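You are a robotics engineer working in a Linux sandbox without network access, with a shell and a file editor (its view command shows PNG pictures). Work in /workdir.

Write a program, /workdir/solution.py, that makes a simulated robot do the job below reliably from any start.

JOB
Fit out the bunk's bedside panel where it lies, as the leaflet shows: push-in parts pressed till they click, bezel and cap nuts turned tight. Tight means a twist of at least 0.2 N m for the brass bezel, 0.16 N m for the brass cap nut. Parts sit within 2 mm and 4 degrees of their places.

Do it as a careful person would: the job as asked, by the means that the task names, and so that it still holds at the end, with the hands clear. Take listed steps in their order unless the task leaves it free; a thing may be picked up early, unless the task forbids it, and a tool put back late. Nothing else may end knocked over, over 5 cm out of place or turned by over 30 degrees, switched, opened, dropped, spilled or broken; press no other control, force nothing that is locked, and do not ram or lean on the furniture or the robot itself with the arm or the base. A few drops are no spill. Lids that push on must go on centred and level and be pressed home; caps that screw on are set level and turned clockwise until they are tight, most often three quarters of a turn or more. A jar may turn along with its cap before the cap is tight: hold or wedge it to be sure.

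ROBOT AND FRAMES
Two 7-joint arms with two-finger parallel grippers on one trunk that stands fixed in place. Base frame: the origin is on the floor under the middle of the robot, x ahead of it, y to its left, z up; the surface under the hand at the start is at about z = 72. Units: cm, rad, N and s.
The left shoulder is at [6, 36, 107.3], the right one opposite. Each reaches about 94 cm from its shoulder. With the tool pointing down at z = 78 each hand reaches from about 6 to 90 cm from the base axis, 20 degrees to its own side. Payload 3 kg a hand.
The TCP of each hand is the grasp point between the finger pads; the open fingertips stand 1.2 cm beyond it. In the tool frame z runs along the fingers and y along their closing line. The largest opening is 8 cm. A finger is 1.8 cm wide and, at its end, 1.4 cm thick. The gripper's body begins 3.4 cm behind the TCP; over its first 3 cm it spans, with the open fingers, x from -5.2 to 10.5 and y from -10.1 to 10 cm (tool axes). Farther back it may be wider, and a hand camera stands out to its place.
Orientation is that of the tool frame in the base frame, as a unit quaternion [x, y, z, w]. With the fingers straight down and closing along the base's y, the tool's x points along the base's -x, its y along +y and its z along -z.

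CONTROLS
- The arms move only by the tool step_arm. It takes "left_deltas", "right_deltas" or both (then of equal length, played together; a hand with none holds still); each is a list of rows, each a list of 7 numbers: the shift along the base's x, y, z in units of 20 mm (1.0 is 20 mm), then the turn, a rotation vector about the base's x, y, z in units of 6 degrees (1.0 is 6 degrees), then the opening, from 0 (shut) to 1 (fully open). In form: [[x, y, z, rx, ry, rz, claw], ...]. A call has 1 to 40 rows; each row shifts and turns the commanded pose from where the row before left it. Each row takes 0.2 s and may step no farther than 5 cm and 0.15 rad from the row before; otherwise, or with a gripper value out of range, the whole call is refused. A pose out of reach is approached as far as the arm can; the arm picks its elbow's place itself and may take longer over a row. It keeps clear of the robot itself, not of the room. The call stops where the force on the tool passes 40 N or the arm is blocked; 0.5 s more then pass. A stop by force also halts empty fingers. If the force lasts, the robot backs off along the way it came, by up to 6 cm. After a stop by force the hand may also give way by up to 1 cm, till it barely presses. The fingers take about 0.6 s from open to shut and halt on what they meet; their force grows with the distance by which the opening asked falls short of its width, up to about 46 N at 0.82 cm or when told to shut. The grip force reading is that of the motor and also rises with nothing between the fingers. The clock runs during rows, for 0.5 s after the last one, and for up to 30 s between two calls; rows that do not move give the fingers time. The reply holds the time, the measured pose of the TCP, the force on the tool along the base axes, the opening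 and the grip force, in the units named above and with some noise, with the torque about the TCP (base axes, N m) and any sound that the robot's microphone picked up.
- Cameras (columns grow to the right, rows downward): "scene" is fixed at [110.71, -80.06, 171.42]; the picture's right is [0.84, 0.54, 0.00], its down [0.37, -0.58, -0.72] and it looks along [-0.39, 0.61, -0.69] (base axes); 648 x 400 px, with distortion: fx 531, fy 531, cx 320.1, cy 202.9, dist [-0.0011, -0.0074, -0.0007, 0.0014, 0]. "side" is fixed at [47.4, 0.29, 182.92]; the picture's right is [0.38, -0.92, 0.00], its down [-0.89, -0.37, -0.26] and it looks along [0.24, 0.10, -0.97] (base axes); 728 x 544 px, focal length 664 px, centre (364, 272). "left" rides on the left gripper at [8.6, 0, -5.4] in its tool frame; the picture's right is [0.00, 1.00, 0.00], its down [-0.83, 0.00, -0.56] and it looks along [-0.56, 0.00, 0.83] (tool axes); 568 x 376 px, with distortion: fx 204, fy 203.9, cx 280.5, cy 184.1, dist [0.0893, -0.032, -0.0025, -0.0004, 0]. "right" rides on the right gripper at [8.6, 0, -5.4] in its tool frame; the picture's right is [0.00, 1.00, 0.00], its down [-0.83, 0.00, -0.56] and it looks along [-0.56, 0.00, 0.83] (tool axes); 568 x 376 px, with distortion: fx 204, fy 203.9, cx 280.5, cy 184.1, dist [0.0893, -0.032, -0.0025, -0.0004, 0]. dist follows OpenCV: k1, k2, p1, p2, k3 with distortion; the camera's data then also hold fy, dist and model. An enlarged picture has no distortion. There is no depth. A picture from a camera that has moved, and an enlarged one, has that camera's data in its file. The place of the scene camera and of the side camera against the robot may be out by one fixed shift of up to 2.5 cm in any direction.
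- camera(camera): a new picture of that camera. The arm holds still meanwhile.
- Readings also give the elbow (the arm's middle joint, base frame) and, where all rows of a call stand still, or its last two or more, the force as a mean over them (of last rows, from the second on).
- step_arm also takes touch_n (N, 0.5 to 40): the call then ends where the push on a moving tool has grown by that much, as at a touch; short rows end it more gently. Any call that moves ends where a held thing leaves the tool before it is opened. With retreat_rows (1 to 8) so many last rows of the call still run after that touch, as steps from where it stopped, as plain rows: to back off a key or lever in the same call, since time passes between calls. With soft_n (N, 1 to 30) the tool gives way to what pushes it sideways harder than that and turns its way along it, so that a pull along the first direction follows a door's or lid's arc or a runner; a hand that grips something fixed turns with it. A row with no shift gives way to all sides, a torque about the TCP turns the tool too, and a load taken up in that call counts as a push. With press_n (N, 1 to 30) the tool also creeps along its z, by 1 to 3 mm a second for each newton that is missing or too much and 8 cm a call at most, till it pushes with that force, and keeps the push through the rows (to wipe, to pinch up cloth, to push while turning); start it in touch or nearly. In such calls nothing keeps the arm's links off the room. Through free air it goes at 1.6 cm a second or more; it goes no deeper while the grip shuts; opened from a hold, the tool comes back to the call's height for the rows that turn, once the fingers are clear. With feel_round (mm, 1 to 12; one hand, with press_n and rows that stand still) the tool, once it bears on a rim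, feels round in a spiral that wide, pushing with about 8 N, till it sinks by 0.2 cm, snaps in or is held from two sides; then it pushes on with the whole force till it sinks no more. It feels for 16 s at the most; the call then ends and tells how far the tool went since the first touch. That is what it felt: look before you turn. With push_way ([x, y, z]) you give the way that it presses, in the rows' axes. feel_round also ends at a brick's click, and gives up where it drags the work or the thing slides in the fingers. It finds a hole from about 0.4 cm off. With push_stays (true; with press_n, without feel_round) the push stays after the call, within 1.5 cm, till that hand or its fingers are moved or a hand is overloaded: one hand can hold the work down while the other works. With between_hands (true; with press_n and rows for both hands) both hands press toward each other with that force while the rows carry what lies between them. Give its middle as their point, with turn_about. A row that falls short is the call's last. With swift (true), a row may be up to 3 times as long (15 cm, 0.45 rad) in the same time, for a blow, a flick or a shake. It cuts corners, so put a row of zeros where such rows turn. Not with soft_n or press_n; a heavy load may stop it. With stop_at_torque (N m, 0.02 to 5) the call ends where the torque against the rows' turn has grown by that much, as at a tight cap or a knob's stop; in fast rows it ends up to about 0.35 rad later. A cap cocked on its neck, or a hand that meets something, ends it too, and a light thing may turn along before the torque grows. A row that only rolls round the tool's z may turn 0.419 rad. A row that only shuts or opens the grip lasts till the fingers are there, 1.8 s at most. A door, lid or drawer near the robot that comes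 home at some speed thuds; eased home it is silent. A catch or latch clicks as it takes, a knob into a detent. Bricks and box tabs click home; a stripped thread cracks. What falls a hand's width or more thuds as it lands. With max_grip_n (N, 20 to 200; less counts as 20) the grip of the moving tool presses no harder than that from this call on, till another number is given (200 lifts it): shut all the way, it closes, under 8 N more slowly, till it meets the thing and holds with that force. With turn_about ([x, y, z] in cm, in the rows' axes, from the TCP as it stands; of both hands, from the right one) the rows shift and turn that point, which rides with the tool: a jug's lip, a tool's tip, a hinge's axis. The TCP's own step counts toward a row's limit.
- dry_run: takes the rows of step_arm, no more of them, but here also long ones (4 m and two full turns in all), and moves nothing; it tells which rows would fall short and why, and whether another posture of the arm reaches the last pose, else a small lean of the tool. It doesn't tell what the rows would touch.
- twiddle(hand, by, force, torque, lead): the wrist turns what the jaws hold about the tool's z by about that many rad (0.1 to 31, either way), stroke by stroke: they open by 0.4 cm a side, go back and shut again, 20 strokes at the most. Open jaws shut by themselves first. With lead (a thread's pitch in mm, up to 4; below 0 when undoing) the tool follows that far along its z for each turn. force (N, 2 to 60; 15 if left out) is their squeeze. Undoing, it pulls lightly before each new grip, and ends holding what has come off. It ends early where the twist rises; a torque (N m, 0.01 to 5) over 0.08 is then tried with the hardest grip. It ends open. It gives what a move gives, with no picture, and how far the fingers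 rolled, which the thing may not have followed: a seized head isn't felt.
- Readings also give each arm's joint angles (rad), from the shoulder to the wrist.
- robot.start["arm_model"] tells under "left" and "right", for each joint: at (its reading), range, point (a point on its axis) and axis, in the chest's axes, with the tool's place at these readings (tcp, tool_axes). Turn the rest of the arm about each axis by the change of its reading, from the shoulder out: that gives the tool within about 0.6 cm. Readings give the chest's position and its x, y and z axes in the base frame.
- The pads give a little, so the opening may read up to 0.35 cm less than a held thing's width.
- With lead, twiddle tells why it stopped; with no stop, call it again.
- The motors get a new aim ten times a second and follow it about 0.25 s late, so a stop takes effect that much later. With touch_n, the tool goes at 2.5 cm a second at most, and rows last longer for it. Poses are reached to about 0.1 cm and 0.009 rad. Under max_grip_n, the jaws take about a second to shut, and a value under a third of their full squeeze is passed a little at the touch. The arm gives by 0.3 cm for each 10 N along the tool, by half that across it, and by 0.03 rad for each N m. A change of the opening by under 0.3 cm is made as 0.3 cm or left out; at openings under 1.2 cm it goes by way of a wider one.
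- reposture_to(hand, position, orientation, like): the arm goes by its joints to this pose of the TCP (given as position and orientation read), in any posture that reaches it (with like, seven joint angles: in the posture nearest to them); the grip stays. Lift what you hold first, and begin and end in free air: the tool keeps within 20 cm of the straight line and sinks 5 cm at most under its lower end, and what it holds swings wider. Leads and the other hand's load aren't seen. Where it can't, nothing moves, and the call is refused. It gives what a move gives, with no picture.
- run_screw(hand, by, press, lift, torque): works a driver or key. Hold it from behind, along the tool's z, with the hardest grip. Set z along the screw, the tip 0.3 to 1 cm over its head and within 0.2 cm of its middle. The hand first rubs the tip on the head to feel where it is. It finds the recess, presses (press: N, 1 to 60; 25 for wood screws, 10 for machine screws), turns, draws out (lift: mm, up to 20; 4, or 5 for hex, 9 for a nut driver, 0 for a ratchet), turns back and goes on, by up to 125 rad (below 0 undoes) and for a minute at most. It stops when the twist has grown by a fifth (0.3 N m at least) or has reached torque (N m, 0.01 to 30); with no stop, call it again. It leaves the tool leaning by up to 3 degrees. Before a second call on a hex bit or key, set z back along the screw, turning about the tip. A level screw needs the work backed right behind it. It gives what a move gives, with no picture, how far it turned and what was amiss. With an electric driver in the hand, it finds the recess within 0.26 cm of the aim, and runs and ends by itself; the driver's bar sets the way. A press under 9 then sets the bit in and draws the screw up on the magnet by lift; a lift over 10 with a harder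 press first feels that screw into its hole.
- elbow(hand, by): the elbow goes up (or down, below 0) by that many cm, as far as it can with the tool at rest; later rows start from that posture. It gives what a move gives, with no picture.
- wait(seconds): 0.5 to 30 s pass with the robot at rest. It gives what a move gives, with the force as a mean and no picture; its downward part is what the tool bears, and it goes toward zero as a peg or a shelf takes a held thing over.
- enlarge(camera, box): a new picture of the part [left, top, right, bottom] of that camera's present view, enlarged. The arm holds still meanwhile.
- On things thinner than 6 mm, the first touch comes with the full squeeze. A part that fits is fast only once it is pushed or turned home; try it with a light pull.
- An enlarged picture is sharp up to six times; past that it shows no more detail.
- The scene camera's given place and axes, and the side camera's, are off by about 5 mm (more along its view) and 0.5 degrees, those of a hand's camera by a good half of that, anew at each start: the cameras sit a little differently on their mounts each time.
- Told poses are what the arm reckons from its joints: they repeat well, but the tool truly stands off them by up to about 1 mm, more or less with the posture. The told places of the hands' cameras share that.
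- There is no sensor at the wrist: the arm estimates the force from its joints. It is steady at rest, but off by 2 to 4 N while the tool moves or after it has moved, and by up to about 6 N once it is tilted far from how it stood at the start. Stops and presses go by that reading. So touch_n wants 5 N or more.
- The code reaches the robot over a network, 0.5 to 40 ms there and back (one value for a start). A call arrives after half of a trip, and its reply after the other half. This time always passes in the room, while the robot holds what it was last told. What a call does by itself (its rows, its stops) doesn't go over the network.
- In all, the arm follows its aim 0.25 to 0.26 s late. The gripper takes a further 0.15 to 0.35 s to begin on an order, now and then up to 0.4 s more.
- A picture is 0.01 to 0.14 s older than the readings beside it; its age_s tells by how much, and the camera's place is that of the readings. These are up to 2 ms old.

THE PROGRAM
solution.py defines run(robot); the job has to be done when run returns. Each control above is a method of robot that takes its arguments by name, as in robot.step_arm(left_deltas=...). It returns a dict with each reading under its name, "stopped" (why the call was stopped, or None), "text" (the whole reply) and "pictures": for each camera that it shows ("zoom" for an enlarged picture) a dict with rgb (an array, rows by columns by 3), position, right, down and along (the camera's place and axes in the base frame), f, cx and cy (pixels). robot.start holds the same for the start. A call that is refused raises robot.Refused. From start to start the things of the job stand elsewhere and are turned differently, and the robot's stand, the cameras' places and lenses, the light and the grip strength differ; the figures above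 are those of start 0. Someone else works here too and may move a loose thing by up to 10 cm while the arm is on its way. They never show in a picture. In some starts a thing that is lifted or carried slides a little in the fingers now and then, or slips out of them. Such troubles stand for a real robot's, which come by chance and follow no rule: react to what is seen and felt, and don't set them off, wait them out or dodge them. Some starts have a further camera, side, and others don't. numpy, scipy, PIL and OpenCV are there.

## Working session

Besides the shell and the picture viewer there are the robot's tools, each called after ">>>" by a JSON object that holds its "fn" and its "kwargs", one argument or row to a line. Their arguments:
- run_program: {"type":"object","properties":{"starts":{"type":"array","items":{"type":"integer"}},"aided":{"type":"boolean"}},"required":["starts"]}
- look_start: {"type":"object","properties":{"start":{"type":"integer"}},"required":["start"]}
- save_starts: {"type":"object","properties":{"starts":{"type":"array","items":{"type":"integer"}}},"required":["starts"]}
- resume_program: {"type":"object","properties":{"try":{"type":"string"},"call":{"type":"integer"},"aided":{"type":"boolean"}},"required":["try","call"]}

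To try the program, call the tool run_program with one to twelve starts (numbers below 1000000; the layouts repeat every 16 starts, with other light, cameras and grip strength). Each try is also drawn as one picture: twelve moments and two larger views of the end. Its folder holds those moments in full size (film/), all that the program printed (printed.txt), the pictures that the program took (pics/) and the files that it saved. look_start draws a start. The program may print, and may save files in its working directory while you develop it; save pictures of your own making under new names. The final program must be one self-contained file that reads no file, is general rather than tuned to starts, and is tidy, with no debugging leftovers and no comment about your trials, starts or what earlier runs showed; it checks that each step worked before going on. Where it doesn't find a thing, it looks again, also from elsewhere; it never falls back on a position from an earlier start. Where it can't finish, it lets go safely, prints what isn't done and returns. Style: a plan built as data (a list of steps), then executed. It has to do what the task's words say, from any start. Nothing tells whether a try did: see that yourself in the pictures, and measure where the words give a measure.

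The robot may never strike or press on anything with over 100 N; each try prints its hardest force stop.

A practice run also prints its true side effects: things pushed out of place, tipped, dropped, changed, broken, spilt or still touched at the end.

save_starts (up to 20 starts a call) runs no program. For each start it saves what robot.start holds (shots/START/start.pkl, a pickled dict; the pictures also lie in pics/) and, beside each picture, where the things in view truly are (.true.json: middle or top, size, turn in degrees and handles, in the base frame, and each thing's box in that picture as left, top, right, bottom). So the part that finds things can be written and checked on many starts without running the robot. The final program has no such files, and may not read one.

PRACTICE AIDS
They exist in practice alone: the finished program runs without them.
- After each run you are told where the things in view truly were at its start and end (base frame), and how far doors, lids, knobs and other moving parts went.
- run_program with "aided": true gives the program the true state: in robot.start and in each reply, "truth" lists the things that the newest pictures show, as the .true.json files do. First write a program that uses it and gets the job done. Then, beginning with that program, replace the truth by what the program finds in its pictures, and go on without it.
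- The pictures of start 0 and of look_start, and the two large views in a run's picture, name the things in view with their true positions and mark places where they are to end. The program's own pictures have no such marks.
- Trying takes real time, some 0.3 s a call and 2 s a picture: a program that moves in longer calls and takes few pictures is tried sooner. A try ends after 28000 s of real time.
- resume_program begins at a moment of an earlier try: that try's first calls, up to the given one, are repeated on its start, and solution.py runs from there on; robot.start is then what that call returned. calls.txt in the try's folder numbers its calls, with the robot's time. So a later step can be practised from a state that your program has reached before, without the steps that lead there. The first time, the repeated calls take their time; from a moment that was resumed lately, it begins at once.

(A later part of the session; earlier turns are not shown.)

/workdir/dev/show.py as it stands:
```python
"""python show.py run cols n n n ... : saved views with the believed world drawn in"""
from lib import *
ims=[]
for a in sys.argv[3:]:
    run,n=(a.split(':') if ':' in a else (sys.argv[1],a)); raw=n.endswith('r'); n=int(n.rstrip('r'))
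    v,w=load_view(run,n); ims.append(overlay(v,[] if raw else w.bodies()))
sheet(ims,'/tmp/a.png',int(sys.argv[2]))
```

>>> {"fn": "run_program", "kwargs": {
  "starts": [140,141,142,143,144,145,146,147,148,149],
  "aided": true
}}

```text
start 140: the program ran to its end; ended at 1488 s after 726 calls; force stops 1, the hardest at 44 N; side effects: bed ledge on the floor; picture: runs/048_start140/film.png
truly, at the start (base frame, cm): opal lens middle [78.8, 44.6, 72.6], turned 3.0 degrees; ledge board middle [83.4, 28.5, 74.9], turned -90.0 degrees; book bar middle [56.8, 8.0, 72.5], turned -87.0 degrees; light can middle [62.5, 26.9, 73.9], turned -85.0 degrees; lamp module middle [58.7, 38.7, 73.4], turned -78.0 degrees; brass bezel middle [67.1, 42.9, 73.5], turned -180.0 degrees; mounting frame middle [60.3, -31.3, 73.7], turned -79.0 degrees; rocker insert middle [66.0, -50.9, 72.8], turned 55.0 degrees; charging insert middle [88.5, -45.8, 73.0], turned 96.0 degrees; dimmer insert middle [74.6, -53.4, 73.2], turned 40.0 degrees; switch cover middle [64.5, -43.2, 72.6], turned 14.0 degrees; dimmer knob middle [54.3, -25.5, 72.8], turned -5.0 degrees; left ledge bracket middle [75.9, 33.5, 76.7], turned -90.0 degrees; brass cap nut middle [90.1, -36.6, 72.9], turned -39.0 degrees; right ledge bracket middle [75.9, 23.5, 76.7], turned -90.0 degrees; brass cap nut middle [53.9, -18.3, 72.9], turned 45.0 degrees
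truly, at the end (base frame, cm): 
Stopped at 12 ledge board the ledge board is nowhere to be seen
calls 726 pics 189 cpu 263 {'MOVE': 23, 'TROUBLE': 5, 'SEARCH': 3, 'LOCATE': 6, 'SLID': 1, 'PRESS': 3, 'heard: pop': 0, 'at 40 N': 0}

start 141: the program ran to its end; ended at 306 s after 155 calls; force stops 0; side effects: bed light can is still touched; picture: runs/048_start141/film.png
truly, at the start (base frame, cm): opal lens middle [60.3, 45.2, 72.6], turned 104.0 degrees; ledge board middle [83.4, 28.5, 74.9], turned -90.0 degrees; book bar middle [55.8, -7.3, 72.5], turned -101.0 degrees; light can middle [56.3, 14.1, 73.9], turned -85.0 degrees; lamp module middle [66.5, 25.2, 73.4], turned 121.0 degrees; brass bezel middle [57.5, 24.6, 73.5], turned -71.0 degrees; mounting frame middle [56.3, -27.6, 73.7], turned -92.0 degrees; rocker insert middle [75.1, -42.6, 72.8], turned 62.0 degrees; charging insert middle [81.6, -49.4, 73.0], turned 178.0 degrees; dimmer insert middle [57.7, -50.1, 73.2], turned -31.0 degrees; switch cover middle [91.4, -30.0, 72.6], turned 178.0 degrees; dimmer knob middle [56.9, -40.6, 72.8], turned 3.0 degrees; left ledge bracket middle [75.9, 33.5, 76.7], turned -90.0 degrees; brass cap nut middle [64.7, -47.9, 72.9], turned 44.0 degrees; right ledge bracket middle [75.9, 23.5, 76.7], turned -90.0 degrees; brass cap nut middle [72.9, -26.9, 72.9], turned 169.0 degrees
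truly, at the end (base frame, cm): opal lens middle [60.3, 45.2, 72.6], turned 104.0 degrees; ledge board middle [83.4, 28.5, 74.9], turned -90.0 degrees; book bar middle [55.8, -7.3, 72.5], turned -101.0 degrees; light can middle [11.6, 4.2, 15.9], turned -56.0 degrees; lamp module middle [66.5, 25.2, 73.4], turned 121.0 degrees; brass bezel middle [57.5, 24.6, 73.5], turned -71.0 degrees; mounting frame middle [77.4, -12.6, 74.2], turned -90.0 degrees; rocker insert middle [75.1, -42.6, 72.8], turned 62.0 degrees; charging insert middle [81.6, -49.4, 73.0], turned 178.0 degrees; dimmer insert middle [57.7, -50.1, 73.2], turned -31.0 degrees; switch cover middle [91.4, -30.0, 72.6], turned 178.0 degrees; dimmer knob middle [56.9, -40.6, 72.8], turned 3.0 degrees; left ledge bracket middle [75.9, 33.5, 76.7], turned -90.0 degrees; brass cap nut middle [64.7, -47.9, 72.9], turned 44.0 degrees; right ledge bracket middle [75.9, 23.5, 76.7], turned -90.0 degrees; brass cap nut middle [72.9, -26.9, 72.9], turned 169.0 degrees
Stopped at 1 light can the light can is nowhere to be seen
calls 155 pics 67 cpu 67 {'MOVE': 2, 'TROUBLE': 2, 'SEARCH': 1, 'LOCATE': 0, 'SLID': 0, 'PRESS': 0, 'heard: pop': 0, 'at 40 N': 0}

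start 142: the program ran to its end; ended at 1133 s after 576 calls; force stops 0; side effects: bed bracket left on the floor; picture: runs/048_start142/film.png
truly, at the start (base frame, cm): opal lens middle [92.6, 30.5, 72.6], turned -50.0 degrees; ledge board middle [83.4, 28.5, 74.9], turned -90.0 degrees; book bar middle [57.2, 1.7, 72.5], turned -97.0 degrees; light can middle [64.8, 21.2, 73.9], turned 124.0 degrees; lamp module middle [66.6, 31.2, 73.4], turned -135.0 degrees; brass bezel middle [58.1, 37.3, 73.5], turned 127.0 degrees; mounting frame middle [58.6, -28.7, 73.7], turned -60.0 degrees; rocker insert middle [55.4, -40.4, 72.8], turned 168.0 degrees; charging insert middle [87.1, -16.0, 73.0], turned 68.0 degrees; dimmer insert middle [63.3, -43.5, 73.2], turned -10.0 degrees; switch cover middle [71.4, -32.5, 72.6], turned -101.0 degrees; dimmer knob middle [82.0, -44.3, 72.8], turned 138.0 degrees; left ledge bracket middle [75.9, 33.5, 76.7], turned -90.0 degrees; brass cap nut middle [67.4, -49.3, 72.9], turned -171.0 degrees; right ledge bracket middle [75.9, 23.5, 76.7], turned -90.0 degrees; brass cap nut middle [59.2, -54.8, 72.9], turned -140.0 degrees
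truly, at the end (base frame, cm): opal lens middle [77.0, 7.0, 77.4], turned -14.0 degrees; ledge board middle [83.4, 28.5, 74.9], turned -90.0 degrees; book bar middle [57.1, 1.8, 72.5], turned -97.0 degrees; light can middle [76.9, 7.0, 74.6], turned 36.0 degrees; lamp module middle [76.9, 7.0, 76.1], turned 78.0 degrees; brass bezel middle [76.9, 7.0, 76.9], turned 75.0 degrees; mounting frame middle [77.4, -12.5, 74.2], turned -90.0 degrees; rocker insert middle [77.4, -9.5, 75.4], turned -90.0 degrees; charging insert middle [77.4, -12.3, 75.4], turned -90.0 degrees; dimmer insert middle [77.4, -15.4, 75.9], turned -90.0 degrees; switch cover middle [77.4, -12.5, 75.7], turned -90.0 degrees; dimmer knob middle [77.4, -15.4, 77.6], turned 77.0 degrees; left ledge bracket middle [59.3, 31.4, 0.9], turned 83.0 degrees; brass cap nut middle [67.4, -49.3, 72.9], turned -171.0 degrees; right ledge bracket middle [75.9, 23.5, 76.7], turned -90.0 degrees; brass cap nut middle [59.2, -54.8, 72.9], turned -140.0 degrees
Stopped at 10 left ledge bracket the left ledge bracket is nowhere to be seen
calls 576 pics 154 cpu 201 {'MOVE': 19, 'TROUBLE': 4, 'SEARCH': 1, 'LOCATE': 3, 'SLID': 1, 'PRESS': 0, 'heard: pop': 1, 'at 40 N': 0}

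start 143: the program ran to its end; ended at 1303 s after 682 calls; force stops 0; side effects: none; picture: runs/048_start143/film.png
truly, at the start (base frame, cm): opal lens middle [60.8, 40.8, 72.6], turned 168.0 degrees; ledge board middle [83.4, 33.5, 74.9], turned -90.0 degrees; book bar middle [56.0, -2.7, 72.5], turned -82.0 degrees; light can middle [60.4, 51.9, 73.9], turned -115.0 degrees; lamp module middle [68.0, 39.9, 73.4], turned -25.0 degrees; brass bezel middle [59.1, 29.6, 73.5], turned 32.0 degrees; mounting frame middle [57.5, -28.3, 73.7], turned -170.0 degrees; rocker insert middle [56.6, -44.7, 72.8], turned 36.0 degrees; charging insert middle [70.0, -24.5, 73.0], turned -59.0 degrees; dimmer insert middle [58.5, -39.0, 73.2], turned 179.0 degrees; switch cover middle [90.7, -28.3, 72.6], turned 104.0 degrees; dimmer knob middle [53.3, -19.1, 72.8], turned 67.0 degrees; left ledge bracket middle [75.9, 38.5, 76.7], turned -90.0 degrees; brass cap nut middle [82.3, -37.1, 72.9], turned -91.0 degrees; right ledge bracket middle [75.9, 28.5, 76.7], turned -90.0 degrees; brass cap nut middle [74.8, -49.5, 72.9], turned 152.0 degrees
truly, at the end (base frame, cm): opal lens middle [76.9, 11.9, 77.4], turned -35.0 degrees; ledge board middle [63.1, 6.6, 77.6], turned -90.0 degrees; book bar middle [67.2, 6.4, 80.6], turned -90.0 degrees; light can middle [76.9, 11.9, 74.6], turned 42.0 degrees; lamp module middle [76.9, 11.9, 76.1], turned 125.0 degrees; brass bezel middle [76.9, 11.9, 76.9], turned -135.0 degrees; mounting frame middle [77.4, -7.6, 74.2], turned -90.0 degrees; rocker insert middle [77.4, -4.6, 75.4], turned -90.0 degrees; charging insert middle [77.4, -7.4, 75.4], turned -90.0 degrees; dimmer insert middle [77.4, -10.5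, 75.9], turned -90.0 degrees; switch cover middle [77.4, -7.6, 75.7], turned -90.0 degrees; dimmer knob middle [77.4, -10.5, 77.6], turned -105.0 degrees; left ledge bracket middle [65.2, 16.4, 78.0], turned -90.0 degrees; brass cap nut middle [82.3, -37.1, 72.9], turned -91.0 degrees; right ledge bracket middle [65.2, -3.6, 78.0], turned -90.0 degrees; brass cap nut middle [74.8, -49.5, 72.9], turned 152.0 degrees
done
calls 682 pics 166 cpu 229 {'MOVE': 25, 'TROUBLE': 5, 'SEARCH': 1, 'LOCATE': 5, 'SLID': 0, 'PRESS': 1, 'heard: pop': 1, 'at 40 N': 0}

start 144: the program ran to its end; ended at 1092 s after 565 calls; force stops 0; side effects: none; picture: runs/048_start144/film.png
truly, at the start (base frame, cm): opal lens middle [58.6, 42.6, 72.6], turned -104.0 degrees; ledge board middle [83.4, 38.5, 74.9], turned -90.0 degrees; book bar middle [56.7, 7.1, 72.5], turned 81.0 degrees; light can middle [67.7, 53.1, 73.9], turned -85.0 degrees; lamp module middle [90.2, 36.6, 73.4], turned 118.0 degrees; brass bezel middle [58.5, 33.9, 73.5], turned -46.0 degrees; mounting frame middle [63.4, -19.8, 73.7], turned 95.0 degrees; rocker insert middle [88.7, -9.1, 72.8], turned 8.0 degrees; charging insert middle [56.7, -28.8, 73.0], turned 135.0 degrees; dimmer insert middle [87.4, -22.7, 73.2], turned 33.0 degrees; switch cover middle [65.4, -34.6, 72.6], turned -88.0 degrees; dimmer knob middle [56.8, -36.3, 72.8], turned 116.0 degrees; left ledge bracket middle [75.9, 43.5, 76.7], turned -90.0 degrees; brass cap nut middle [85.6, -29.9, 72.9], turned 103.0 degrees; right ledge bracket middle [75.9, 33.5, 76.7], turned -90.0 degrees; brass cap nut middle [55.3, -9.9, 72.9], turned 173.0 degrees
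truly, at the end (base frame, cm): opal lens middle [77.0, 16.9, 77.5], turned 110.0 degrees; ledge board middle [63.2, 11.7, 77.6], turned -90.0 degrees; book bar middle [67.2, 11.5, 80.6], turned 90.0 degrees; light can middle [76.9, 17.0, 74.6], turned 130.0 degrees; lamp module middle [76.9, 17.0, 76.2], turned 1.0 degrees; brass bezel middle [76.9, 17.0, 76.9], turned -169.0 degrees; mounting frame middle [77.4, -2.5, 74.2], turned -90.0 degrees; rocker insert middle [77.4, 0.5, 75.4], turned -90.0 degrees; charging insert middle [77.4, -2.3, 75.4], turned -90.0 degrees; dimmer insert middle [77.4, -5.4, 75.9], turned -90.0 degrees; switch cover middle [77.4, -2.5, 75.7], turned -90.0 degrees; dimmer knob middle [77.4, -5.4, 77.6], turned 131.0 degrees; left ledge bracket middle [65.2, 21.5, 78.0], turned -90.0 degrees; brass cap nut middle [85.6, -29.9, 72.9], turned 103.0 degrees; right ledge bracket middle [65.2, 1.5, 78.0], turned -90.0 degrees; brass cap nut middle [55.3, -9.9, 72.9], turned 173.0 degrees
done
calls 565 pics 138 cpu 192 {'MOVE': 21, 'TROUBLE': 2, 'SEARCH': 0, 'LOCATE': 2, 'SLID': 0, 'PRESS': 0, 'heard: pop': 1, 'at 40 N': 0}

start 145: the program ran to its end; ended at 1891 s after 858 calls; force stops 1, the hardest at 40 N; side effects: none; picture: runs/048_start145/film.png
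truly, at the start (base frame, cm): opal lens middle [58.5, 49.0, 72.6], turned -79.0 degrees; ledge board middle [83.4, 48.5, 74.9], turned -90.0 degrees; book bar middle [55.5, 16.1, 72.5], turned -84.0 degrees; light can middle [61.8, 40.4, 73.9], turned -118.0 degrees; lamp module middle [67.8, 55.6, 73.4], turned 9.0 degrees; brass bezel middle [93.2, 45.5, 73.5], turned 28.0 degrees; mounting frame middle [57.5, -14.7, 73.7], turned 84.0 degrees; rocker insert middle [65.1, -35.4, 72.8], turned 107.0 degrees; charging insert middle [73.0, -19.3, 73.0], turned 87.0 degrees; dimmer insert middle [64.4, -29.3, 73.2], turned -94.0 degrees; switch cover middle [68.6, -9.4, 72.6], turned -122.0 degrees; dimmer knob middle [64.3, -20.4, 72.8], turned 38.0 degrees; left ledge bracket middle [75.9, 53.5, 76.7], turned -90.0 degrees; brass cap nut middle [69.0, -25.6, 72.9], turned -91.0 degrees; right ledge bracket middle [75.9, 43.5, 76.7], turned -90.0 degrees; brass cap nut middle [59.7, -4.9, 72.9], turned -109.0 degrees
truly, at the end (base frame, cm): opal lens middle [77.0, 27.1, 77.4], turned 158.0 degrees; ledge board middle [63.3, 21.6, 77.6], turned 90.0 degrees; book bar middle [67.2, 21.5, 80.6], turned -90.0 degrees; light can middle [77.0, 27.0, 74.6], turned -96.0 degrees; lamp module middle [77.0, 27.0, 76.1], turned 36.0 degrees; brass bezel middle [77.0, 27.0, 76.9], turned 180.0 degrees; mounting frame middle [77.4, 7.5, 74.2], turned -90.0 degrees; rocker insert middle [77.4, 10.5, 75.4], turned -91.0 degrees; charging insert middle [77.4, 7.7, 75.4], turned -90.0 degrees; dimmer insert middle [77.4, 4.6, 75.9], turned -90.0 degrees; switch cover middle [77.4, 7.5, 75.7], turned -90.0 degrees; dimmer knob middle [77.4, 4.6, 77.6], turned -67.0 degrees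; left ledge bracket middle [65.3, 31.6, 78.0], turned -90.0 degrees; brass cap nut middle [69.0, -25.6, 72.9], turned -91.0 degrees; right ledge bracket middle [65.2, 11.6, 78.0], turned -90.0 degrees; brass cap nut middle [59.7, -4.9, 72.9], turned -109.0 degrees
done
calls 858 pics 207 cpu 384 {'MOVE': 32, 'TROUBLE': 9, 'SEARCH': 3, 'LOCATE': 9, 'SLID': 1, 'PRESS': 2, 'heard: pop': 2, 'at 40 N': 1}

start 146: the program ran to its end; ended at 2055 s after 964 calls; force stops 9, the hardest at 46 N; side effects: none; picture: runs/048_start146/film.png
truly, at the start (base frame, cm): opal lens middle [65.9, 32.0, 72.6], turned -111.0 degrees; ledge board middle [83.4, 38.5, 74.9], turned -90.0 degrees; book bar middle [55.2, -0.7, 72.5], turned -90.0 degrees; light can middle [58.0, 34.0, 73.9], turned 3.0 degrees; lamp module middle [76.4, 53.9, 73.4], turned 16.0 degrees; brass bezel middle [62.2, 45.8, 73.5], turned 13.0 degrees; mounting frame middle [56.0, -24.7, 73.7], turned -80.0 degrees; rocker insert middle [87.9, -18.1, 72.8], turned 126.0 degrees; charging insert middle [57.7, -14.7, 73.0], turned 178.0 degrees; dimmer insert middle [87.8, -6.0, 73.2], turned 156.0 degrees; switch cover middle [65.1, -23.6, 72.6], turned -83.0 degrees; dimmer knob middle [87.6, -32.1, 72.8], turned 90.0 degrees; left ledge bracket middle [75.9, 43.5, 76.7], turned -90.0 degrees; brass cap nut middle [87.7, -38.0, 72.9], turned 88.0 degrees; right ledge bracket middle [75.9, 33.5, 76.7], turned -90.0 degrees; brass cap nut middle [77.1, -33.1, 72.9], turned 178.0 degrees
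truly, at the end (base frame, cm): opal lens middle [77.0, 17.0, 77.4], turned -36.0 degrees; ledge board middle [63.2, 11.5, 77.6], turned 90.0 degrees; book bar middle [67.3, 11.5, 80.6], turned -90.0 degrees; light can middle [77.0, 17.1, 74.6], turned 97.0 degrees; lamp module middle [77.0, 17.1, 76.1], turned 16.0 degrees; brass bezel middle [77.0, 17.1, 76.9], turned 73.0 degrees; mounting frame middle [77.6, -2.4, 74.2], turned -90.0 degrees; rocker insert middle [77.6, 0.6, 75.4], turned -90.0 degrees; charging insert middle [77.6, -2.2, 75.4], turned -90.0 degrees; dimmer insert middle [77.6, -5.3, 75.9], turned -90.0 degrees; switch cover middle [77.6, -2.4, 75.7], turned -90.0 degrees; dimmer knob middle [77.6, -5.3, 77.6], turned 106.0 degrees; left ledge bracket middle [65.2, 21.5, 78.0], turned -90.0 degrees; brass cap nut middle [87.7, -38.0, 72.9], turned 88.0 degrees; right ledge bracket middle [65.3, 1.5, 78.0], turned -90.0 degrees; brass cap nut middle [77.1, -33.1, 72.9], turned 178.0 degrees
done
calls 964 pics 243 cpu 427 {'MOVE': 40, 'TROUBLE': 17, 'SEARCH': 3, 'LOCATE': 17, 'SLID': 0, 'PRESS': 0, 'heard: pop': 0, 'at 40 N': 14}

start 147: the program ran to its end; ended at 1454 s after 731 calls; force stops 0; side effects: none; picture: runs/048_start147/film.png
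truly, at the start (base frame, cm): opal lens middle [56.2, 27.2, 72.6], turned 78.0 degrees; ledge board middle [83.4, 23.5, 74.9], turned -90.0 degrees; book bar middle [54.8, -14.4, 72.5], turned 79.0 degrees; light can middle [57.8, 15.5, 73.9], turned -173.0 degrees; lamp module middle [66.1, 30.7, 73.4], turned -17.0 degrees; brass bezel middle [67.3, 22.8, 73.5], turned -81.0 degrees; mounting frame middle [65.9, -60.9, 73.7], turned -1.0 degrees; rocker insert middle [92.7, -45.9, 72.8], turned -9.0 degrees; charging insert middle [85.2, -48.8, 73.0], turned -100.0 degrees; dimmer insert middle [88.2, -35.2, 73.2], turned -159.0 degrees; switch cover middle [63.3, -36.9, 72.6], turned -87.0 degrees; dimmer knob middle [87.5, -43.2, 72.8], turned -88.0 degrees; left ledge bracket middle [75.9, 28.5, 76.7], turned -90.0 degrees; brass cap nut middle [59.3, -49.0, 72.9], turned -91.0 degrees; right ledge bracket middle [75.9, 18.5, 76.7], turned -90.0 degrees; brass cap nut middle [54.3, -33.8, 72.9], turned 109.0 degrees
truly, at the end (base frame, cm): opal lens middle [76.9, 1.9, 77.4], turned 92.0 degrees; ledge board middle [63.2, -3.5, 77.6], turned -90.0 degrees; book bar middle [65.5, -5.8, 79.1], turned 85.0 degrees; light can middle [76.9, 1.9, 74.6], turned -17.0 degrees; lamp module middle [76.9, 1.9, 76.1], turned -22.0 degrees; brass bezel middle [76.9, 1.9, 76.9], turned -13.0 degrees; mounting frame middle [77.4, -17.6, 74.2], turned -90.0 degrees; rocker insert middle [77.4, -14.6, 75.4], turned -90.0 degrees; charging insert middle [77.4, -17.4, 75.4], turned -90.0 degrees; dimmer insert middle [77.4, -20.5, 75.9], turned -90.0 degrees; switch cover middle [77.4, -17.6, 75.7], turned -90.0 degrees; dimmer knob middle [77.4, -20.5, 77.6], turned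 -163.0 degrees; left ledge bracket middle [65.2, 6.4, 78.0], turned -90.0 degrees; brass cap nut middle [59.3, -49.0, 72.9], turned -91.0 degrees; right ledge bracket middle [65.2, -13.6, 78.0], turned -90.0 degrees; brass cap nut middle [54.3, -33.8, 72.9], turned 109.0 degrees
Stopped at 13 book bar there is no way to grip the book bar
calls 731 pics 193 cpu 313 {'MOVE': 28, 'TROUBLE': 9, 'SEARCH': 2, 'LOCATE': 9, 'SLID': 1, 'PRESS': 0, 'heard: pop': 0, 'at 40 N': 0}

start 148: the program ran to its end; ended at 1856 s after 935 calls; force stops 2, the hardest at 40 N; side effects: none; picture: runs/048_start148/film.png
truly, at the start (base frame, cm): opal lens middle [65.0, 32.4, 72.6], turned -151.0 degrees; ledge board middle [83.4, 38.5, 74.9], turned -90.0 degrees; book bar middle [56.2, 3.2, 72.5], turned -94.0 degrees; light can middle [55.3, 35.4, 73.9], turned 91.0 degrees; lamp module middle [54.7, 24.8, 73.4], turned -133.0 degrees; brass bezel middle [70.0, 54.1, 73.5], turned -57.0 degrees; mounting frame middle [80.2, -41.1, 73.7], turned 83.0 degrees; rocker insert middle [62.1, -30.0, 72.8], turned 47.0 degrees; charging insert middle [70.4, -43.3, 73.0], turned -5.0 degrees; dimmer insert middle [60.4, -35.7, 73.2], turned 107.0 degrees; switch cover middle [70.5, -21.4, 72.6], turned 3.0 degrees; dimmer knob middle [71.6, -29.5, 72.8], turned -53.0 degrees; left ledge bracket middle [75.9, 43.5, 76.7], turned -90.0 degrees; brass cap nut middle [57.3, -14.2, 72.9], turned 9.0 degrees; right ledge bracket middle [75.9, 33.5, 76.7], turned -90.0 degrees; brass cap nut middle [69.9, -14.9, 72.9], turned 32.0 degrees
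truly, at the end (base frame, cm): opal lens middle [77.0, 17.0, 77.5], turned -31.0 degrees; ledge board middle [63.2, 11.6, 77.6], turned 90.0 degrees; book bar middle [67.3, 11.5, 80.6], turned -90.0 degrees; light can middle [77.0, 17.0, 74.6], turned -52.0 degrees; lamp module middle [77.0, 17.0, 76.1], turned -136.0 degrees; brass bezel middle [77.0, 17.0, 76.9], turned -138.0 degrees; mounting frame middle [77.4, -2.5, 74.2], turned -90.0 degrees; rocker insert middle [77.4, 0.5, 75.4], turned -90.0 degrees; charging insert middle [77.4, -2.3, 75.4], turned -90.0 degrees; dimmer insert middle [77.4, -5.4, 75.9], turned 180.0 degrees; switch cover middle [77.4, -2.5, 75.7], turned -90.0 degrees; dimmer knob middle [77.4, -5.4, 77.6], turned 14.0 degrees; left ledge bracket middle [65.2, 21.6, 78.0], turned -90.0 degrees; brass cap nut middle [57.3, -14.2, 72.9], turned 9.0 degrees; right ledge bracket middle [65.2, 1.6, 78.0], turned -90.0 degrees; brass cap nut middle [69.9, -14.9, 72.9], turned 32.0 degrees
done
calls 935 pics 264 cpu 431 {'MOVE': 35, 'TROUBLE': 12, 'SEARCH': 12, 'LOCATE': 12, 'SLID': 2, 'PRESS': 0, 'heard: pop': 0, 'at 40 N': 2}

start 149: the program ran to its end; ended at 1473 s after 757 calls; force stops 0; side effects: none; picture: runs/048_start149/film.png
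truly, at the start (base frame, cm): opal lens middle [61.5, 20.7, 72.6], turned -71.0 degrees; ledge board middle [83.4, 23.5, 74.9], turned -90.0 degrees; book bar middle [56.4, -12.3, 72.5], turned -96.0 degrees; light can middle [92.1, 17.8, 73.9], turned 33.0 degrees; lamp module middle [69.6, 38.2, 73.4], turned 156.0 degrees; brass bezel middle [82.3, 40.3, 73.5], turned 65.0 degrees; mounting frame middle [56.8, -41.1, 73.7], turned -88.0 degrees; rocker insert middle [65.3, -50.6, 72.8], turned 87.0 degrees; charging insert middle [72.5, -33.0, 73.0], turned 62.0 degrees; dimmer insert middle [59.9, -52.3, 73.2], turned 75.0 degrees; switch cover middle [74.4, -58.2, 72.6], turned 39.0 degrees; dimmer knob middle [75.1, -48.5, 72.8], turned 147.0 degrees; left ledge bracket middle [75.9, 28.5, 76.7], turned -90.0 degrees; brass cap nut middle [69.7, -38.4, 72.9], turned 77.0 degrees; right ledge bracket middle [75.9, 18.5, 76.7], turned -90.0 degrees; brass cap nut middle [90.9, -38.2, 72.9], turned 171.0 degrees
truly, at the end (base frame, cm): opal lens middle [76.9, 2.2, 77.5], turned 124.0 degrees; ledge board middle [63.1, -3.4, 77.6], turned -90.0 degrees; book bar middle [67.1, -3.4, 80.6], turned -90.0 degrees; light can middle [76.9, 2.1, 74.6], turned -57.0 degrees; lamp module middle [76.9, 2.1, 76.1], turned -107.0 degrees; brass bezel middle [76.9, 2.1, 76.9], turned -34.0 degrees; mounting frame middle [77.4, -17.4, 74.2], turned -90.0 degrees; rocker insert middle [77.4, -14.4, 75.4], turned -90.0 degrees; charging insert middle [77.4, -17.2, 75.4], turned -90.0 degrees; dimmer insert middle [77.4, -20.3, 75.9], turned -180.0 degrees; switch cover middle [77.4, -17.4, 75.7], turned -90.0 degrees; dimmer knob middle [77.4, -20.3, 77.6], turned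 162.0 degrees; left ledge bracket middle [65.2, 6.6, 78.0], turned -89.0 degrees; brass cap nut middle [69.7, -38.4, 72.9], turned 77.0 degrees; right ledge bracket middle [65.2, -13.4, 78.0], turned -90.0 degrees; brass cap nut middle [90.9, -38.2, 72.9], turned 171.0 degrees
done
calls 757 pics 193 cpu 286 {'MOVE': 28, 'TROUBLE': 9, 'SEARCH': 4, 'LOCATE': 9, 'SLID': 0, 'PRESS': 0, 'heard: pop': 1, 'at 40 N': 0}
```

```bash
cd /workdir; for s in 140 141 142 147; do echo "== $s"; grep -nE "TROUBLE|^MOVE|SLID|SEARCH|LOCATE|DROPPED|TRUE|PRESS" runs/048_start$s/log.txt | sed 's/  */ /g' | cut -c1-185 | tail -$([ $s == 140 ] && echo 22 || ([ $s == 147 ] && echo 14 || echo 7)); done
```

```text
== 140
789:MOVE left ledge bracket l g[ 0. -0.4 4.5] w1.80 | [65.47 11.24 80.26] y0.2 t-8.0 r3.2 -> SEAT [64.85 11.49 79.56] y0.0 t-0.0 r0.0 cost 5.3
833:PRESS left ledge bracket
857:LOCATE left ledge bracket views[127, 128, 129] spot[65.61 11.24 78.38] -> [65.26 11.43 78.66] up[ 0. -0.3 0.95] x-91 z-1 score24.7 cover0.12 q0.84 10.0s
859:MOVE left ledge bracket l g[ 0. -0.4 4.5] w1.80 | [65.39 11.43 80.4 ] y-1.0 t-17.5 r-0.1 -> SEAT [64.85 11.49 79.56] y0.0 t-0.0 r0.0 cost 5.0
904:PRESS left ledge bracket
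921:PRESS left ledge bracket
945:LOCATE left ledge bracket views[137, 138, 139] spot[65.88 11.4 78.48] -> [65.65 11.37 78.61] up[ 0. -0.27 0.96] x-90 z1 score27.0 cover0.18 q0.85 9.1s
947:MOVE left ledge bracket l g[ 0. -0.4 4.5] w1.80 | [65.72 11.37 80.36] y0.3 t-15.6 r-0.1 -> SEAT [64.85 11.49 79.56] y0.0 t-0.0 r0.0 cost 5.0
990:MOVE right ledge bracket l g[0. 0. 4.5] w6.50 | [75.83 23.5 78.31] y-90.2 t-0.0 r0.0 -> SEAT [65.26 -8.51 79.56] y-90.0 t-0.0 r-0.0 cost 4.8
1032:MOVE ledge board l g[-2.5 0. 3.5] w1.00 | [83.35 30.98 75.81] y-90.2 t-0.0 r0.0 -> SEAT [63.26 3.99 78.56] y-90.0 t-0.0 r-0.0 cost 5.1
1048:DROPPED ledge board at [65.02 3.74 87.3 ]
1049: TRUE ledge board [65.0, 2.7, 80.3] yaw-89.0 tilt17 z[75.1, 85.6] 
1050:TROUBLE in enter : the ledge board slipped out of the fingers
1068:LOCATE ledge board views[154, 155, 156] spot[66.77 -0.66 75.56] -> [66.65 -0.7 75.64] up[ 0.12 -0.99 -0.02] x-83 z7 score36.3 cover0.31 q0.26 8.5s
1069:SEARCH ledge board
1083:LOCATE ledge board views[160, 161, 162] spot[66.27 0.43 76.26] -> [65.8 2.27 80.16] up[-0.3 0.3 0.91] x-90 z-137 score32.4 cover0.30 q0.66 7.6s
1084:MOVE ledge board l g[-2.5 0. 2.5] w1.00 | [65.78 4.66 80.9 ] y-92.3 t-17.3 r17.2 -> SEAT [63.26 3.99 77.56] y-90.0 t-0.0 r-0.0 cost 7.6
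1101:DROPPED ledge board at [63.3 1.49 87.54]
1102: TRUE 
1103:TROUBLE in enter : the ledge board slipped out of the fingers
1111:SEARCH ledge board
1162:TROUBLE in find : the ledge board is nowhere to be seen
== 141
115:MOVE mounting frame r g[ 0. -0. 4.05] w4.40 | [ 56.27 -27.7 76.06] y88.2 t-0.0 r0.0 -> SEAT [ 77.49 -12.55 76.56] y89.9 t0.0 r-0.0 cost 5.9
158:MOVE light can l g[0. 0. 4.1] w4.60 | [56.33 14.09 76.12] y15.0 t-0.1 r-0.0 -> SEAT [77.01 6.95 76.86] y-105.1 t-0.0 r0.0 cost 6.1
176:DROPPED light can at [58.98 13.27 79.82]
177: TRUE light can [11.6, 4.2, 15.9] yaw-56.0 tilt180 z[14.0, 17.8] 
178:TROUBLE in enter : the light can slipped out of the fingers
186:SEARCH light can
234:TROUBLE in find : the light can is nowhere to be seen
== 142
837:MOVE left ledge bracket l g[0. 0. 4.5] w6.50 | [75.86 33.61 78.3 ] y-90.0 t-0.0 r0.0 -> SEAT [65.26 11.58 79.55] y-90.0 t-0.0 r-0.0 cost 4.7
853:DROPPED left ledge bracket at [69.95 21.25 85.82]
854: TRUE left ledge bracket [59.3, 31.4, 0.9] yaw83.0 tilt90 z[0.0, 1.8] 
855:TROUBLE in enter : the left ledge bracket slipped out of the fingers
863:SEARCH left ledge bracket
873:LOCATE left ledge bracket views[127, 128, 129] spot[77.7 11.83 76.25] -> [79.74 9.85 77.97] up[-0.59 -0.19 0.79] x180 z-158 score-2.1 cover-0.01 q0.30 8.3s
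926:TROUBLE in find : the left ledge bracket is nowhere to be seen
== 147
1016:LOCATE right ledge bracket views[162, 163, 164] spot[ 58.51 -13.17 73.24] -> [ 61.33 -17.37 79.27] up[-0. 0.01 1. ] x-157 z133 score4.6 cover0.09 q0.39 8.3s
1023:LOCATE right ledge bracket views[165, 166, 167] spot[ 65.13 -11.4 76.32] -> [ 62.58 -14.25 79.25] up[0. 0. 1.] x-67 z147 score32.5 cover0.32 q0.87 7.7s
1024:MOVE right ledge bracket r g[0. 0. 4.5] w6.50 | [ 62.58 -14.24 80.95] y113.1 t-0.3 r-0.2 -> SEAT [ 65.29 -13.49 79.62] y90.0 t-0.0 r-0.0 cost 4.7
1066:MOVE ledge board l g[-2.5 0. 3.5] w1.00 | [83.49 25.9 75.87] y-90.0 t-0.0 r0.0 -> SEAT [63.29 -0.99 78.62] y-90.0 t0.0 r0.0 cost 5.2
1112:MOVE book bar r g[3. 0. 1.6] w1.80 | [ 54.21 -18.02 73.57] y79.3 t-0.0 r0.2 -> SEAT [67.29 -6.49 81.72] y90.0 t-0.0 r-0.0 cost 5.9
1130:DROPPED book bar at [63.84 -6.57 85.44]
1131: TRUE book bar [64.9, -5.8, 79.1] yaw85.0 tilt89 z[75.1, 83.0] 
1132:TROUBLE in enter : the book bar slipped out of the fingers
1149:LOCATE book bar views[182, 183, 184] spot[65.42 -0.42 76.02] -> [64.92 -6.02 79.26] up[ 0.28 -0.96 0.03] x-95 z-4 score48.5 cover0.39 q0.91 8.0s
1150:MOVE book bar r g[ 0.65 -2.25 0.58] w0.00 | [64.92 -6.02 81.61] y90.0 t-0.0 r0.0 -> DRAG [66.92 -6.02 81.61] y90.0 t-0.0 r0.0 cost 11.6 ROUGH
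1175:LOCATE book bar views[189, 190, 191] spot[65.54 -0.62 75.62] -> [65.54 -5.73 79.16] up[ 0.28 -0.96 0.04] x-95 z-4 score51.4 cover0.47 q0.90 8.1s
1177:TROUBLE in next_move : there is no way to grip the book bar
1178:SEARCH book bar
1184:TROUBLE in next_move : there is no way to grip the book bar
```

```bash
cd /workdir; for s in 146 148; do echo "== $s"; grep -nE "TROUBLE|^MOVE|SLID|LOCATE|DROPPED|TRUE|PRESS|at 40 N" runs/048_start$s/log.txt | sed 's/  */ /g; s/views\[[^]]*\] spot\[[^]]*\]//; s/ M\[.*stopped/ stopped/' | cut -c1-150 | grep -vE "MOVE.*SEAT.* cost [45]\.[0-9]$" | awk -v s=$s 's==146 && NR>14 && NR<75 || s==148 && NR<0'; done; cd dev; python show.py 048_start147 3 189 190 191
```

```text
== 146
550:MOVE lamp module l g[0. 0. 3.1] w4.00 | [76.37 53.87 75.05] y60.0 t-0.1 r0.0 -> SEAT [77.02 16.97 77.82] y60.0 t-0.0 r-0.0 cost 6.1
594:MOVE switch cover r g[0. 0. 1.55] w5.20 | [ 65.18 -23.7 73.5 ] y96.7 t0.0 r-0.0 -> SEAT [77.52 -2.53 76.67] y90.0 t-0.0 r0.0 cost 6.1
640:MOVE opal lens l g[0. 0. 1.55] w4.60 | [65.9 32.02 73.5 ] y-15.0 t-0.0 r-0.0 -> SEAT [77.02 16.97 78.27] y60.0 t-0.0 r-0.0 cost 6.4
682:MOVE dimmer knob r g[-0.58 0.16 1.7 ] w2.20 | [ 87.05 -32.01 73.67] y165.0 t-15.0 r0.0 -> SEAT [76.92 -5.43 78.52] y-180.0 t-15.0 r0.0 cost 8.9
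742:DROPPED brass bezel at [71.66 27.22 83.14]
743: TRUE brass bezel [63.2, 33.1, 73.5] yaw89.0 tilt180 z[72.0, 74.9] 
744:TROUBLE in enter : the brass bezel slipped out of the fingers
761:LOCATE brass bezel  -> [63.21 33.07 73.53] up[ 0. 0. -1.] x-61 z-148 score47.7 cover0.62 q0.81 8.8s
762:MOVE brass bezel l g[-0.58 -0.16 1.2 ] w5.80 | [63.07 33.65 73.82] y-75.9 t30.0 r-0.0 -> put [ 57.74 -22.53 75.46] y-180.0 t-60.0 r0.0 cost 24.1
786:MOVE brass bezel r g[-0.58 -0.16 1.8 ] w5.80 | [ 58.36 -22.51 75.46] y0.0 t-60.0 r-0.0 -> put [70.52 6.37 76.92] y90.0 t30.0 r0.0 cost 12.4
871:DROPPED left ledge bracket at [73.59 38.57 85.89]
872: TRUE left ledge bracket [73.5, 38.6, 78.0] yaw-90.0 tilt0 z[73.8, 82.2] 
873:TROUBLE in enter : the left ledge bracket slipped out of the fingers
890:LOCATE left ledge bracket  -> [73.54 38.65 77.89] up[ 0. -0. 1.] x-90 z41 score46.7 cover0.82 q0.92 9.1s
949:DROPPED right ledge bracket at [75.97 33.49 83.19]
950: TRUE right ledge bracket [75.9, 33.5, 76.7] yaw-90.0 tilt0 z[72.5, 80.9] 
951:TROUBLE in enter : the right ledge bracket slipped out of the fingers
973:LOCATE right ledge bracket  -> [75.94 33.53 76.53] up[-0. -0. 1.] x-90 z-1 score44.1 cover0.83 q0.94 9.5s
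1032:DROPPED ledge board at [64.92 13.67 87.44]
1033: TRUE ledge board [64.9, 12.6, 80.3] yaw-90.0 tilt17 z[75.1, 85.5] 
1034:TROUBLE in enter : the ledge board slipped out of the fingers
1055:LOCATE ledge board  -> [66.24 13.1 78.91] up[-0.29 -0.29 -0.91] x-90 z42 score45.1 cover0.54 q0.63 7.4s
1057:TROUBLE in next_move : there is no way to grip the ledge board
1069:LOCATE ledge board  -> [65.75 12.69 80.34] up[ 0.3 -0.31 0.9 ] x89 z-140 score47.0 cover0.49 q0.65 7.5s
1070:MOVE ledge board l g[2.5 0. 2.5] w1.00 | [65.77 15.07 81.09] y-93.5 t-17.4 r18.1 -> SEAT [63.27 13.97 77.62] y-90.0 t0.0 r-0.0 cost 7.7
1087:DROPPED ledge board at [65.78 12.69 88.89]
1088: TRUE ledge board [69.9, 12.7, 75.6] yaw-98.0 tilt90 z[75.1, 76.1] 
1089:TROUBLE in enter : the ledge board slipped out of the fingers
1106:LOCATE ledge board  -> [69.92 12.76 75.49] up[0.01 1. 0.06] x-98 z172 score60.0 cover0.21 q0.85 8.8s
1107:MOVE ledge board l g[0.01 1.25 2.57] w5.02 | [69.93 12.76 76.74] y-98.0 t0.0 r-0.0 -> put [66.07 44.44 73.72] y59.8 t-0.4 r3.5 cost 28.3 ROUGH
1128:MOVE ledge board l g[0. 1.15 2.5 ] w5.00 | [66.11 44.43 73.62] y60.0 t-30.0 r-0.0 -> put [59.01 45.04 81.62] y-150.0 t60.0 r0.0 cost 21.9
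1153:MOVE ledge board l g[0. 0. 4.3] w1.00 | [57.19 46.01 81.62] y-60.0 t60.0 r-0.0 -> SEAT [63.27 11.47 79.42] y90.0 t-30.0 r0.0 cost 11.5
1216:DROPPED book bar at [60.27 4.47 83.48]
1217: TRUE 
1218:TROUBLE in enter : the book bar slipped out of the fingers
1236:LOCATE book bar  -> [57.66 4.24 72.45] up[ 0. -0.03 1. ] x-94 z-2 score100.4 cover0.80 q0.91 9.8s
1237:MOVE book bar r g[7. 0. 1.6] w1.80 | [57.24 -2.74 73.56] y86.3 t-0.1 r1.6 -> SEAT [67.27 4.47 81.72] y90.0 t-0.0 r0.0 cost 6.9
1243: #779 1549s r step3 -> [57.32 -2.69 76.43] y86.4 t0.1 r1.5 w5.18 F[-0.4 -0.3 4.2] stopped in row 3 (right hand): the force on the tool passed its
1244:TROUBLE in carry : the right arm was stopped: stopped in row 3 (right hand): the force on the tool passed its limit at 40 N (the readings are fro
1262:LOCATE book bar  -> [57.68 4.24 72.46] up[0. 0.03 1. ] x86 z-7 score100.8 cover0.81 q0.91 9.7s
1263:MOVE book bar r g[-7. 0. 1.6] w1.80 | [57.28 -2.75 73.55] y86.4 t0.1 r2.0 -> SEAT [67.27 4.47 81.72] y90.0 t-0.0 r0.0 cost 7.1
1271:TROUBLE in carry : the right arm was stopped: stopped in row 2 (right hand): the force on the tool passed its limit at 46 N (the readings are fro
1289:LOCATE book bar  -> [57.67 4.22 72.47] up[0. 0.04 1. ] x86 z-8 score101.8 cover0.84 q0.92 9.7s
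1290:MOVE book bar r g[-7. 0. 1.6] w1.80 | [57.27 -2.77 73.55] y86.4 t0.2 r2.1 -> SEAT [67.27 4.47 81.72] y90.0 t-0.0 r0.0 cost 7.1
1296: #816 1654s r step3 -> [57.3 -2.72 76.35] y85.9 t-0.2 r2.3 w4.37 F[0.6 0.5 2.5] stopped in row 3 (right hand): the force on the tool passed its l
1297:TROUBLE in carry : the right arm was stopped: stopped in row 3 (right hand): the force on the tool passed its limit at 40 N (the readings are fro
1315:LOCATE book bar  -> [57.66 4.27 72.4 ] up[-0. 0.04 1. ] x86 z1 score101.6 cover0.81 q0.92 9.8s
1316:MOVE book bar r g[-7. 0. 1.6] w1.80 | [57.26 -2.72 73.52] y86.4 t-0.2 r2.3 -> SEAT [67.27 4.47 81.72] y90.0 t-0.0 r0.0 cost 7.2
1322: #834 1707s r step3 -> [57.32 -2.74 76.33] y86.4 t-0.2 r2.6 w4.37 F[-2.5 -0.5 1.8] stopped in row 3 (right hand): the force on the tool passed it
1323:TROUBLE in carry : the right arm was stopped: stopped in row 3 (right hand): the force on the tool passed its limit at 40 N (the readings are fro
1341:LOCATE book bar  -> [57.69 4.23 72.42] up[-0. 0.02 1. ] x86 z-4 score102.4 cover0.83 q0.92 9.4s
1342:MOVE book bar r g[-7. -0. 1.6] w1.80 | [57.26 -2.76 73.52] y86.3 t-0.0 r1.3 -> SEAT [67.27 4.47 81.72] y90.0 t-0.0 r0.0 cost 6.9
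1350:TROUBLE in carry : the right arm was stopped: stopped in row 2 (right hand): the force on the tool passed its limit at 46 N (the readings are fro
1368:LOCATE book bar  -> [57.67 4.25 72.49] up[0. 0.02 1. ] x86 z-10 score100.5 cover0.81 q0.91 9.4s
1369:MOVE book bar r g[-7. 0. 1.6] w1.80 | [57.26 -2.74 73.57] y86.4 t0.2 r1.3 -> SEAT [67.27 4.47 81.72] y90.0 t-0.0 r0.0 cost 6.9
1375: #871 1812s r step3 -> [57.26 -2.66 76.4 ] y86.1 t0.1 r1.1 w5.27 F[-0.5 -0.3 3. ] stopped in row 3 (right hand): the force on the tool passed its
1376:TROUBLE in carry : the right arm was stopped: stopped in row 3 (right hand): the force on the tool passed its limit at 40 N (the readings are fro
1394:LOCATE book bar  -> [57.68 4.22 72.46] up[0. 0.01 1. ] x86 z-13 score102.3 cover0.85 q0.91 9.5s
1395:MOVE book bar r g[-7. 0. 1.6] w1.80 | [57.24 -2.77 73.55] y86.3 t0.1 r0.4 -> SEAT [67.27 4.47 81.72] y90.0 t-0.0 r0.0 cost 6.8
1401: #889 1864s r step3 -> [57.21 -2.84 76.36] y86.2 t-0.1 r0.2 w5.16 F[ 0.3 -1.3 1.8] stopped in row 3 (right hand): the force on the tool passed it
== 148
```

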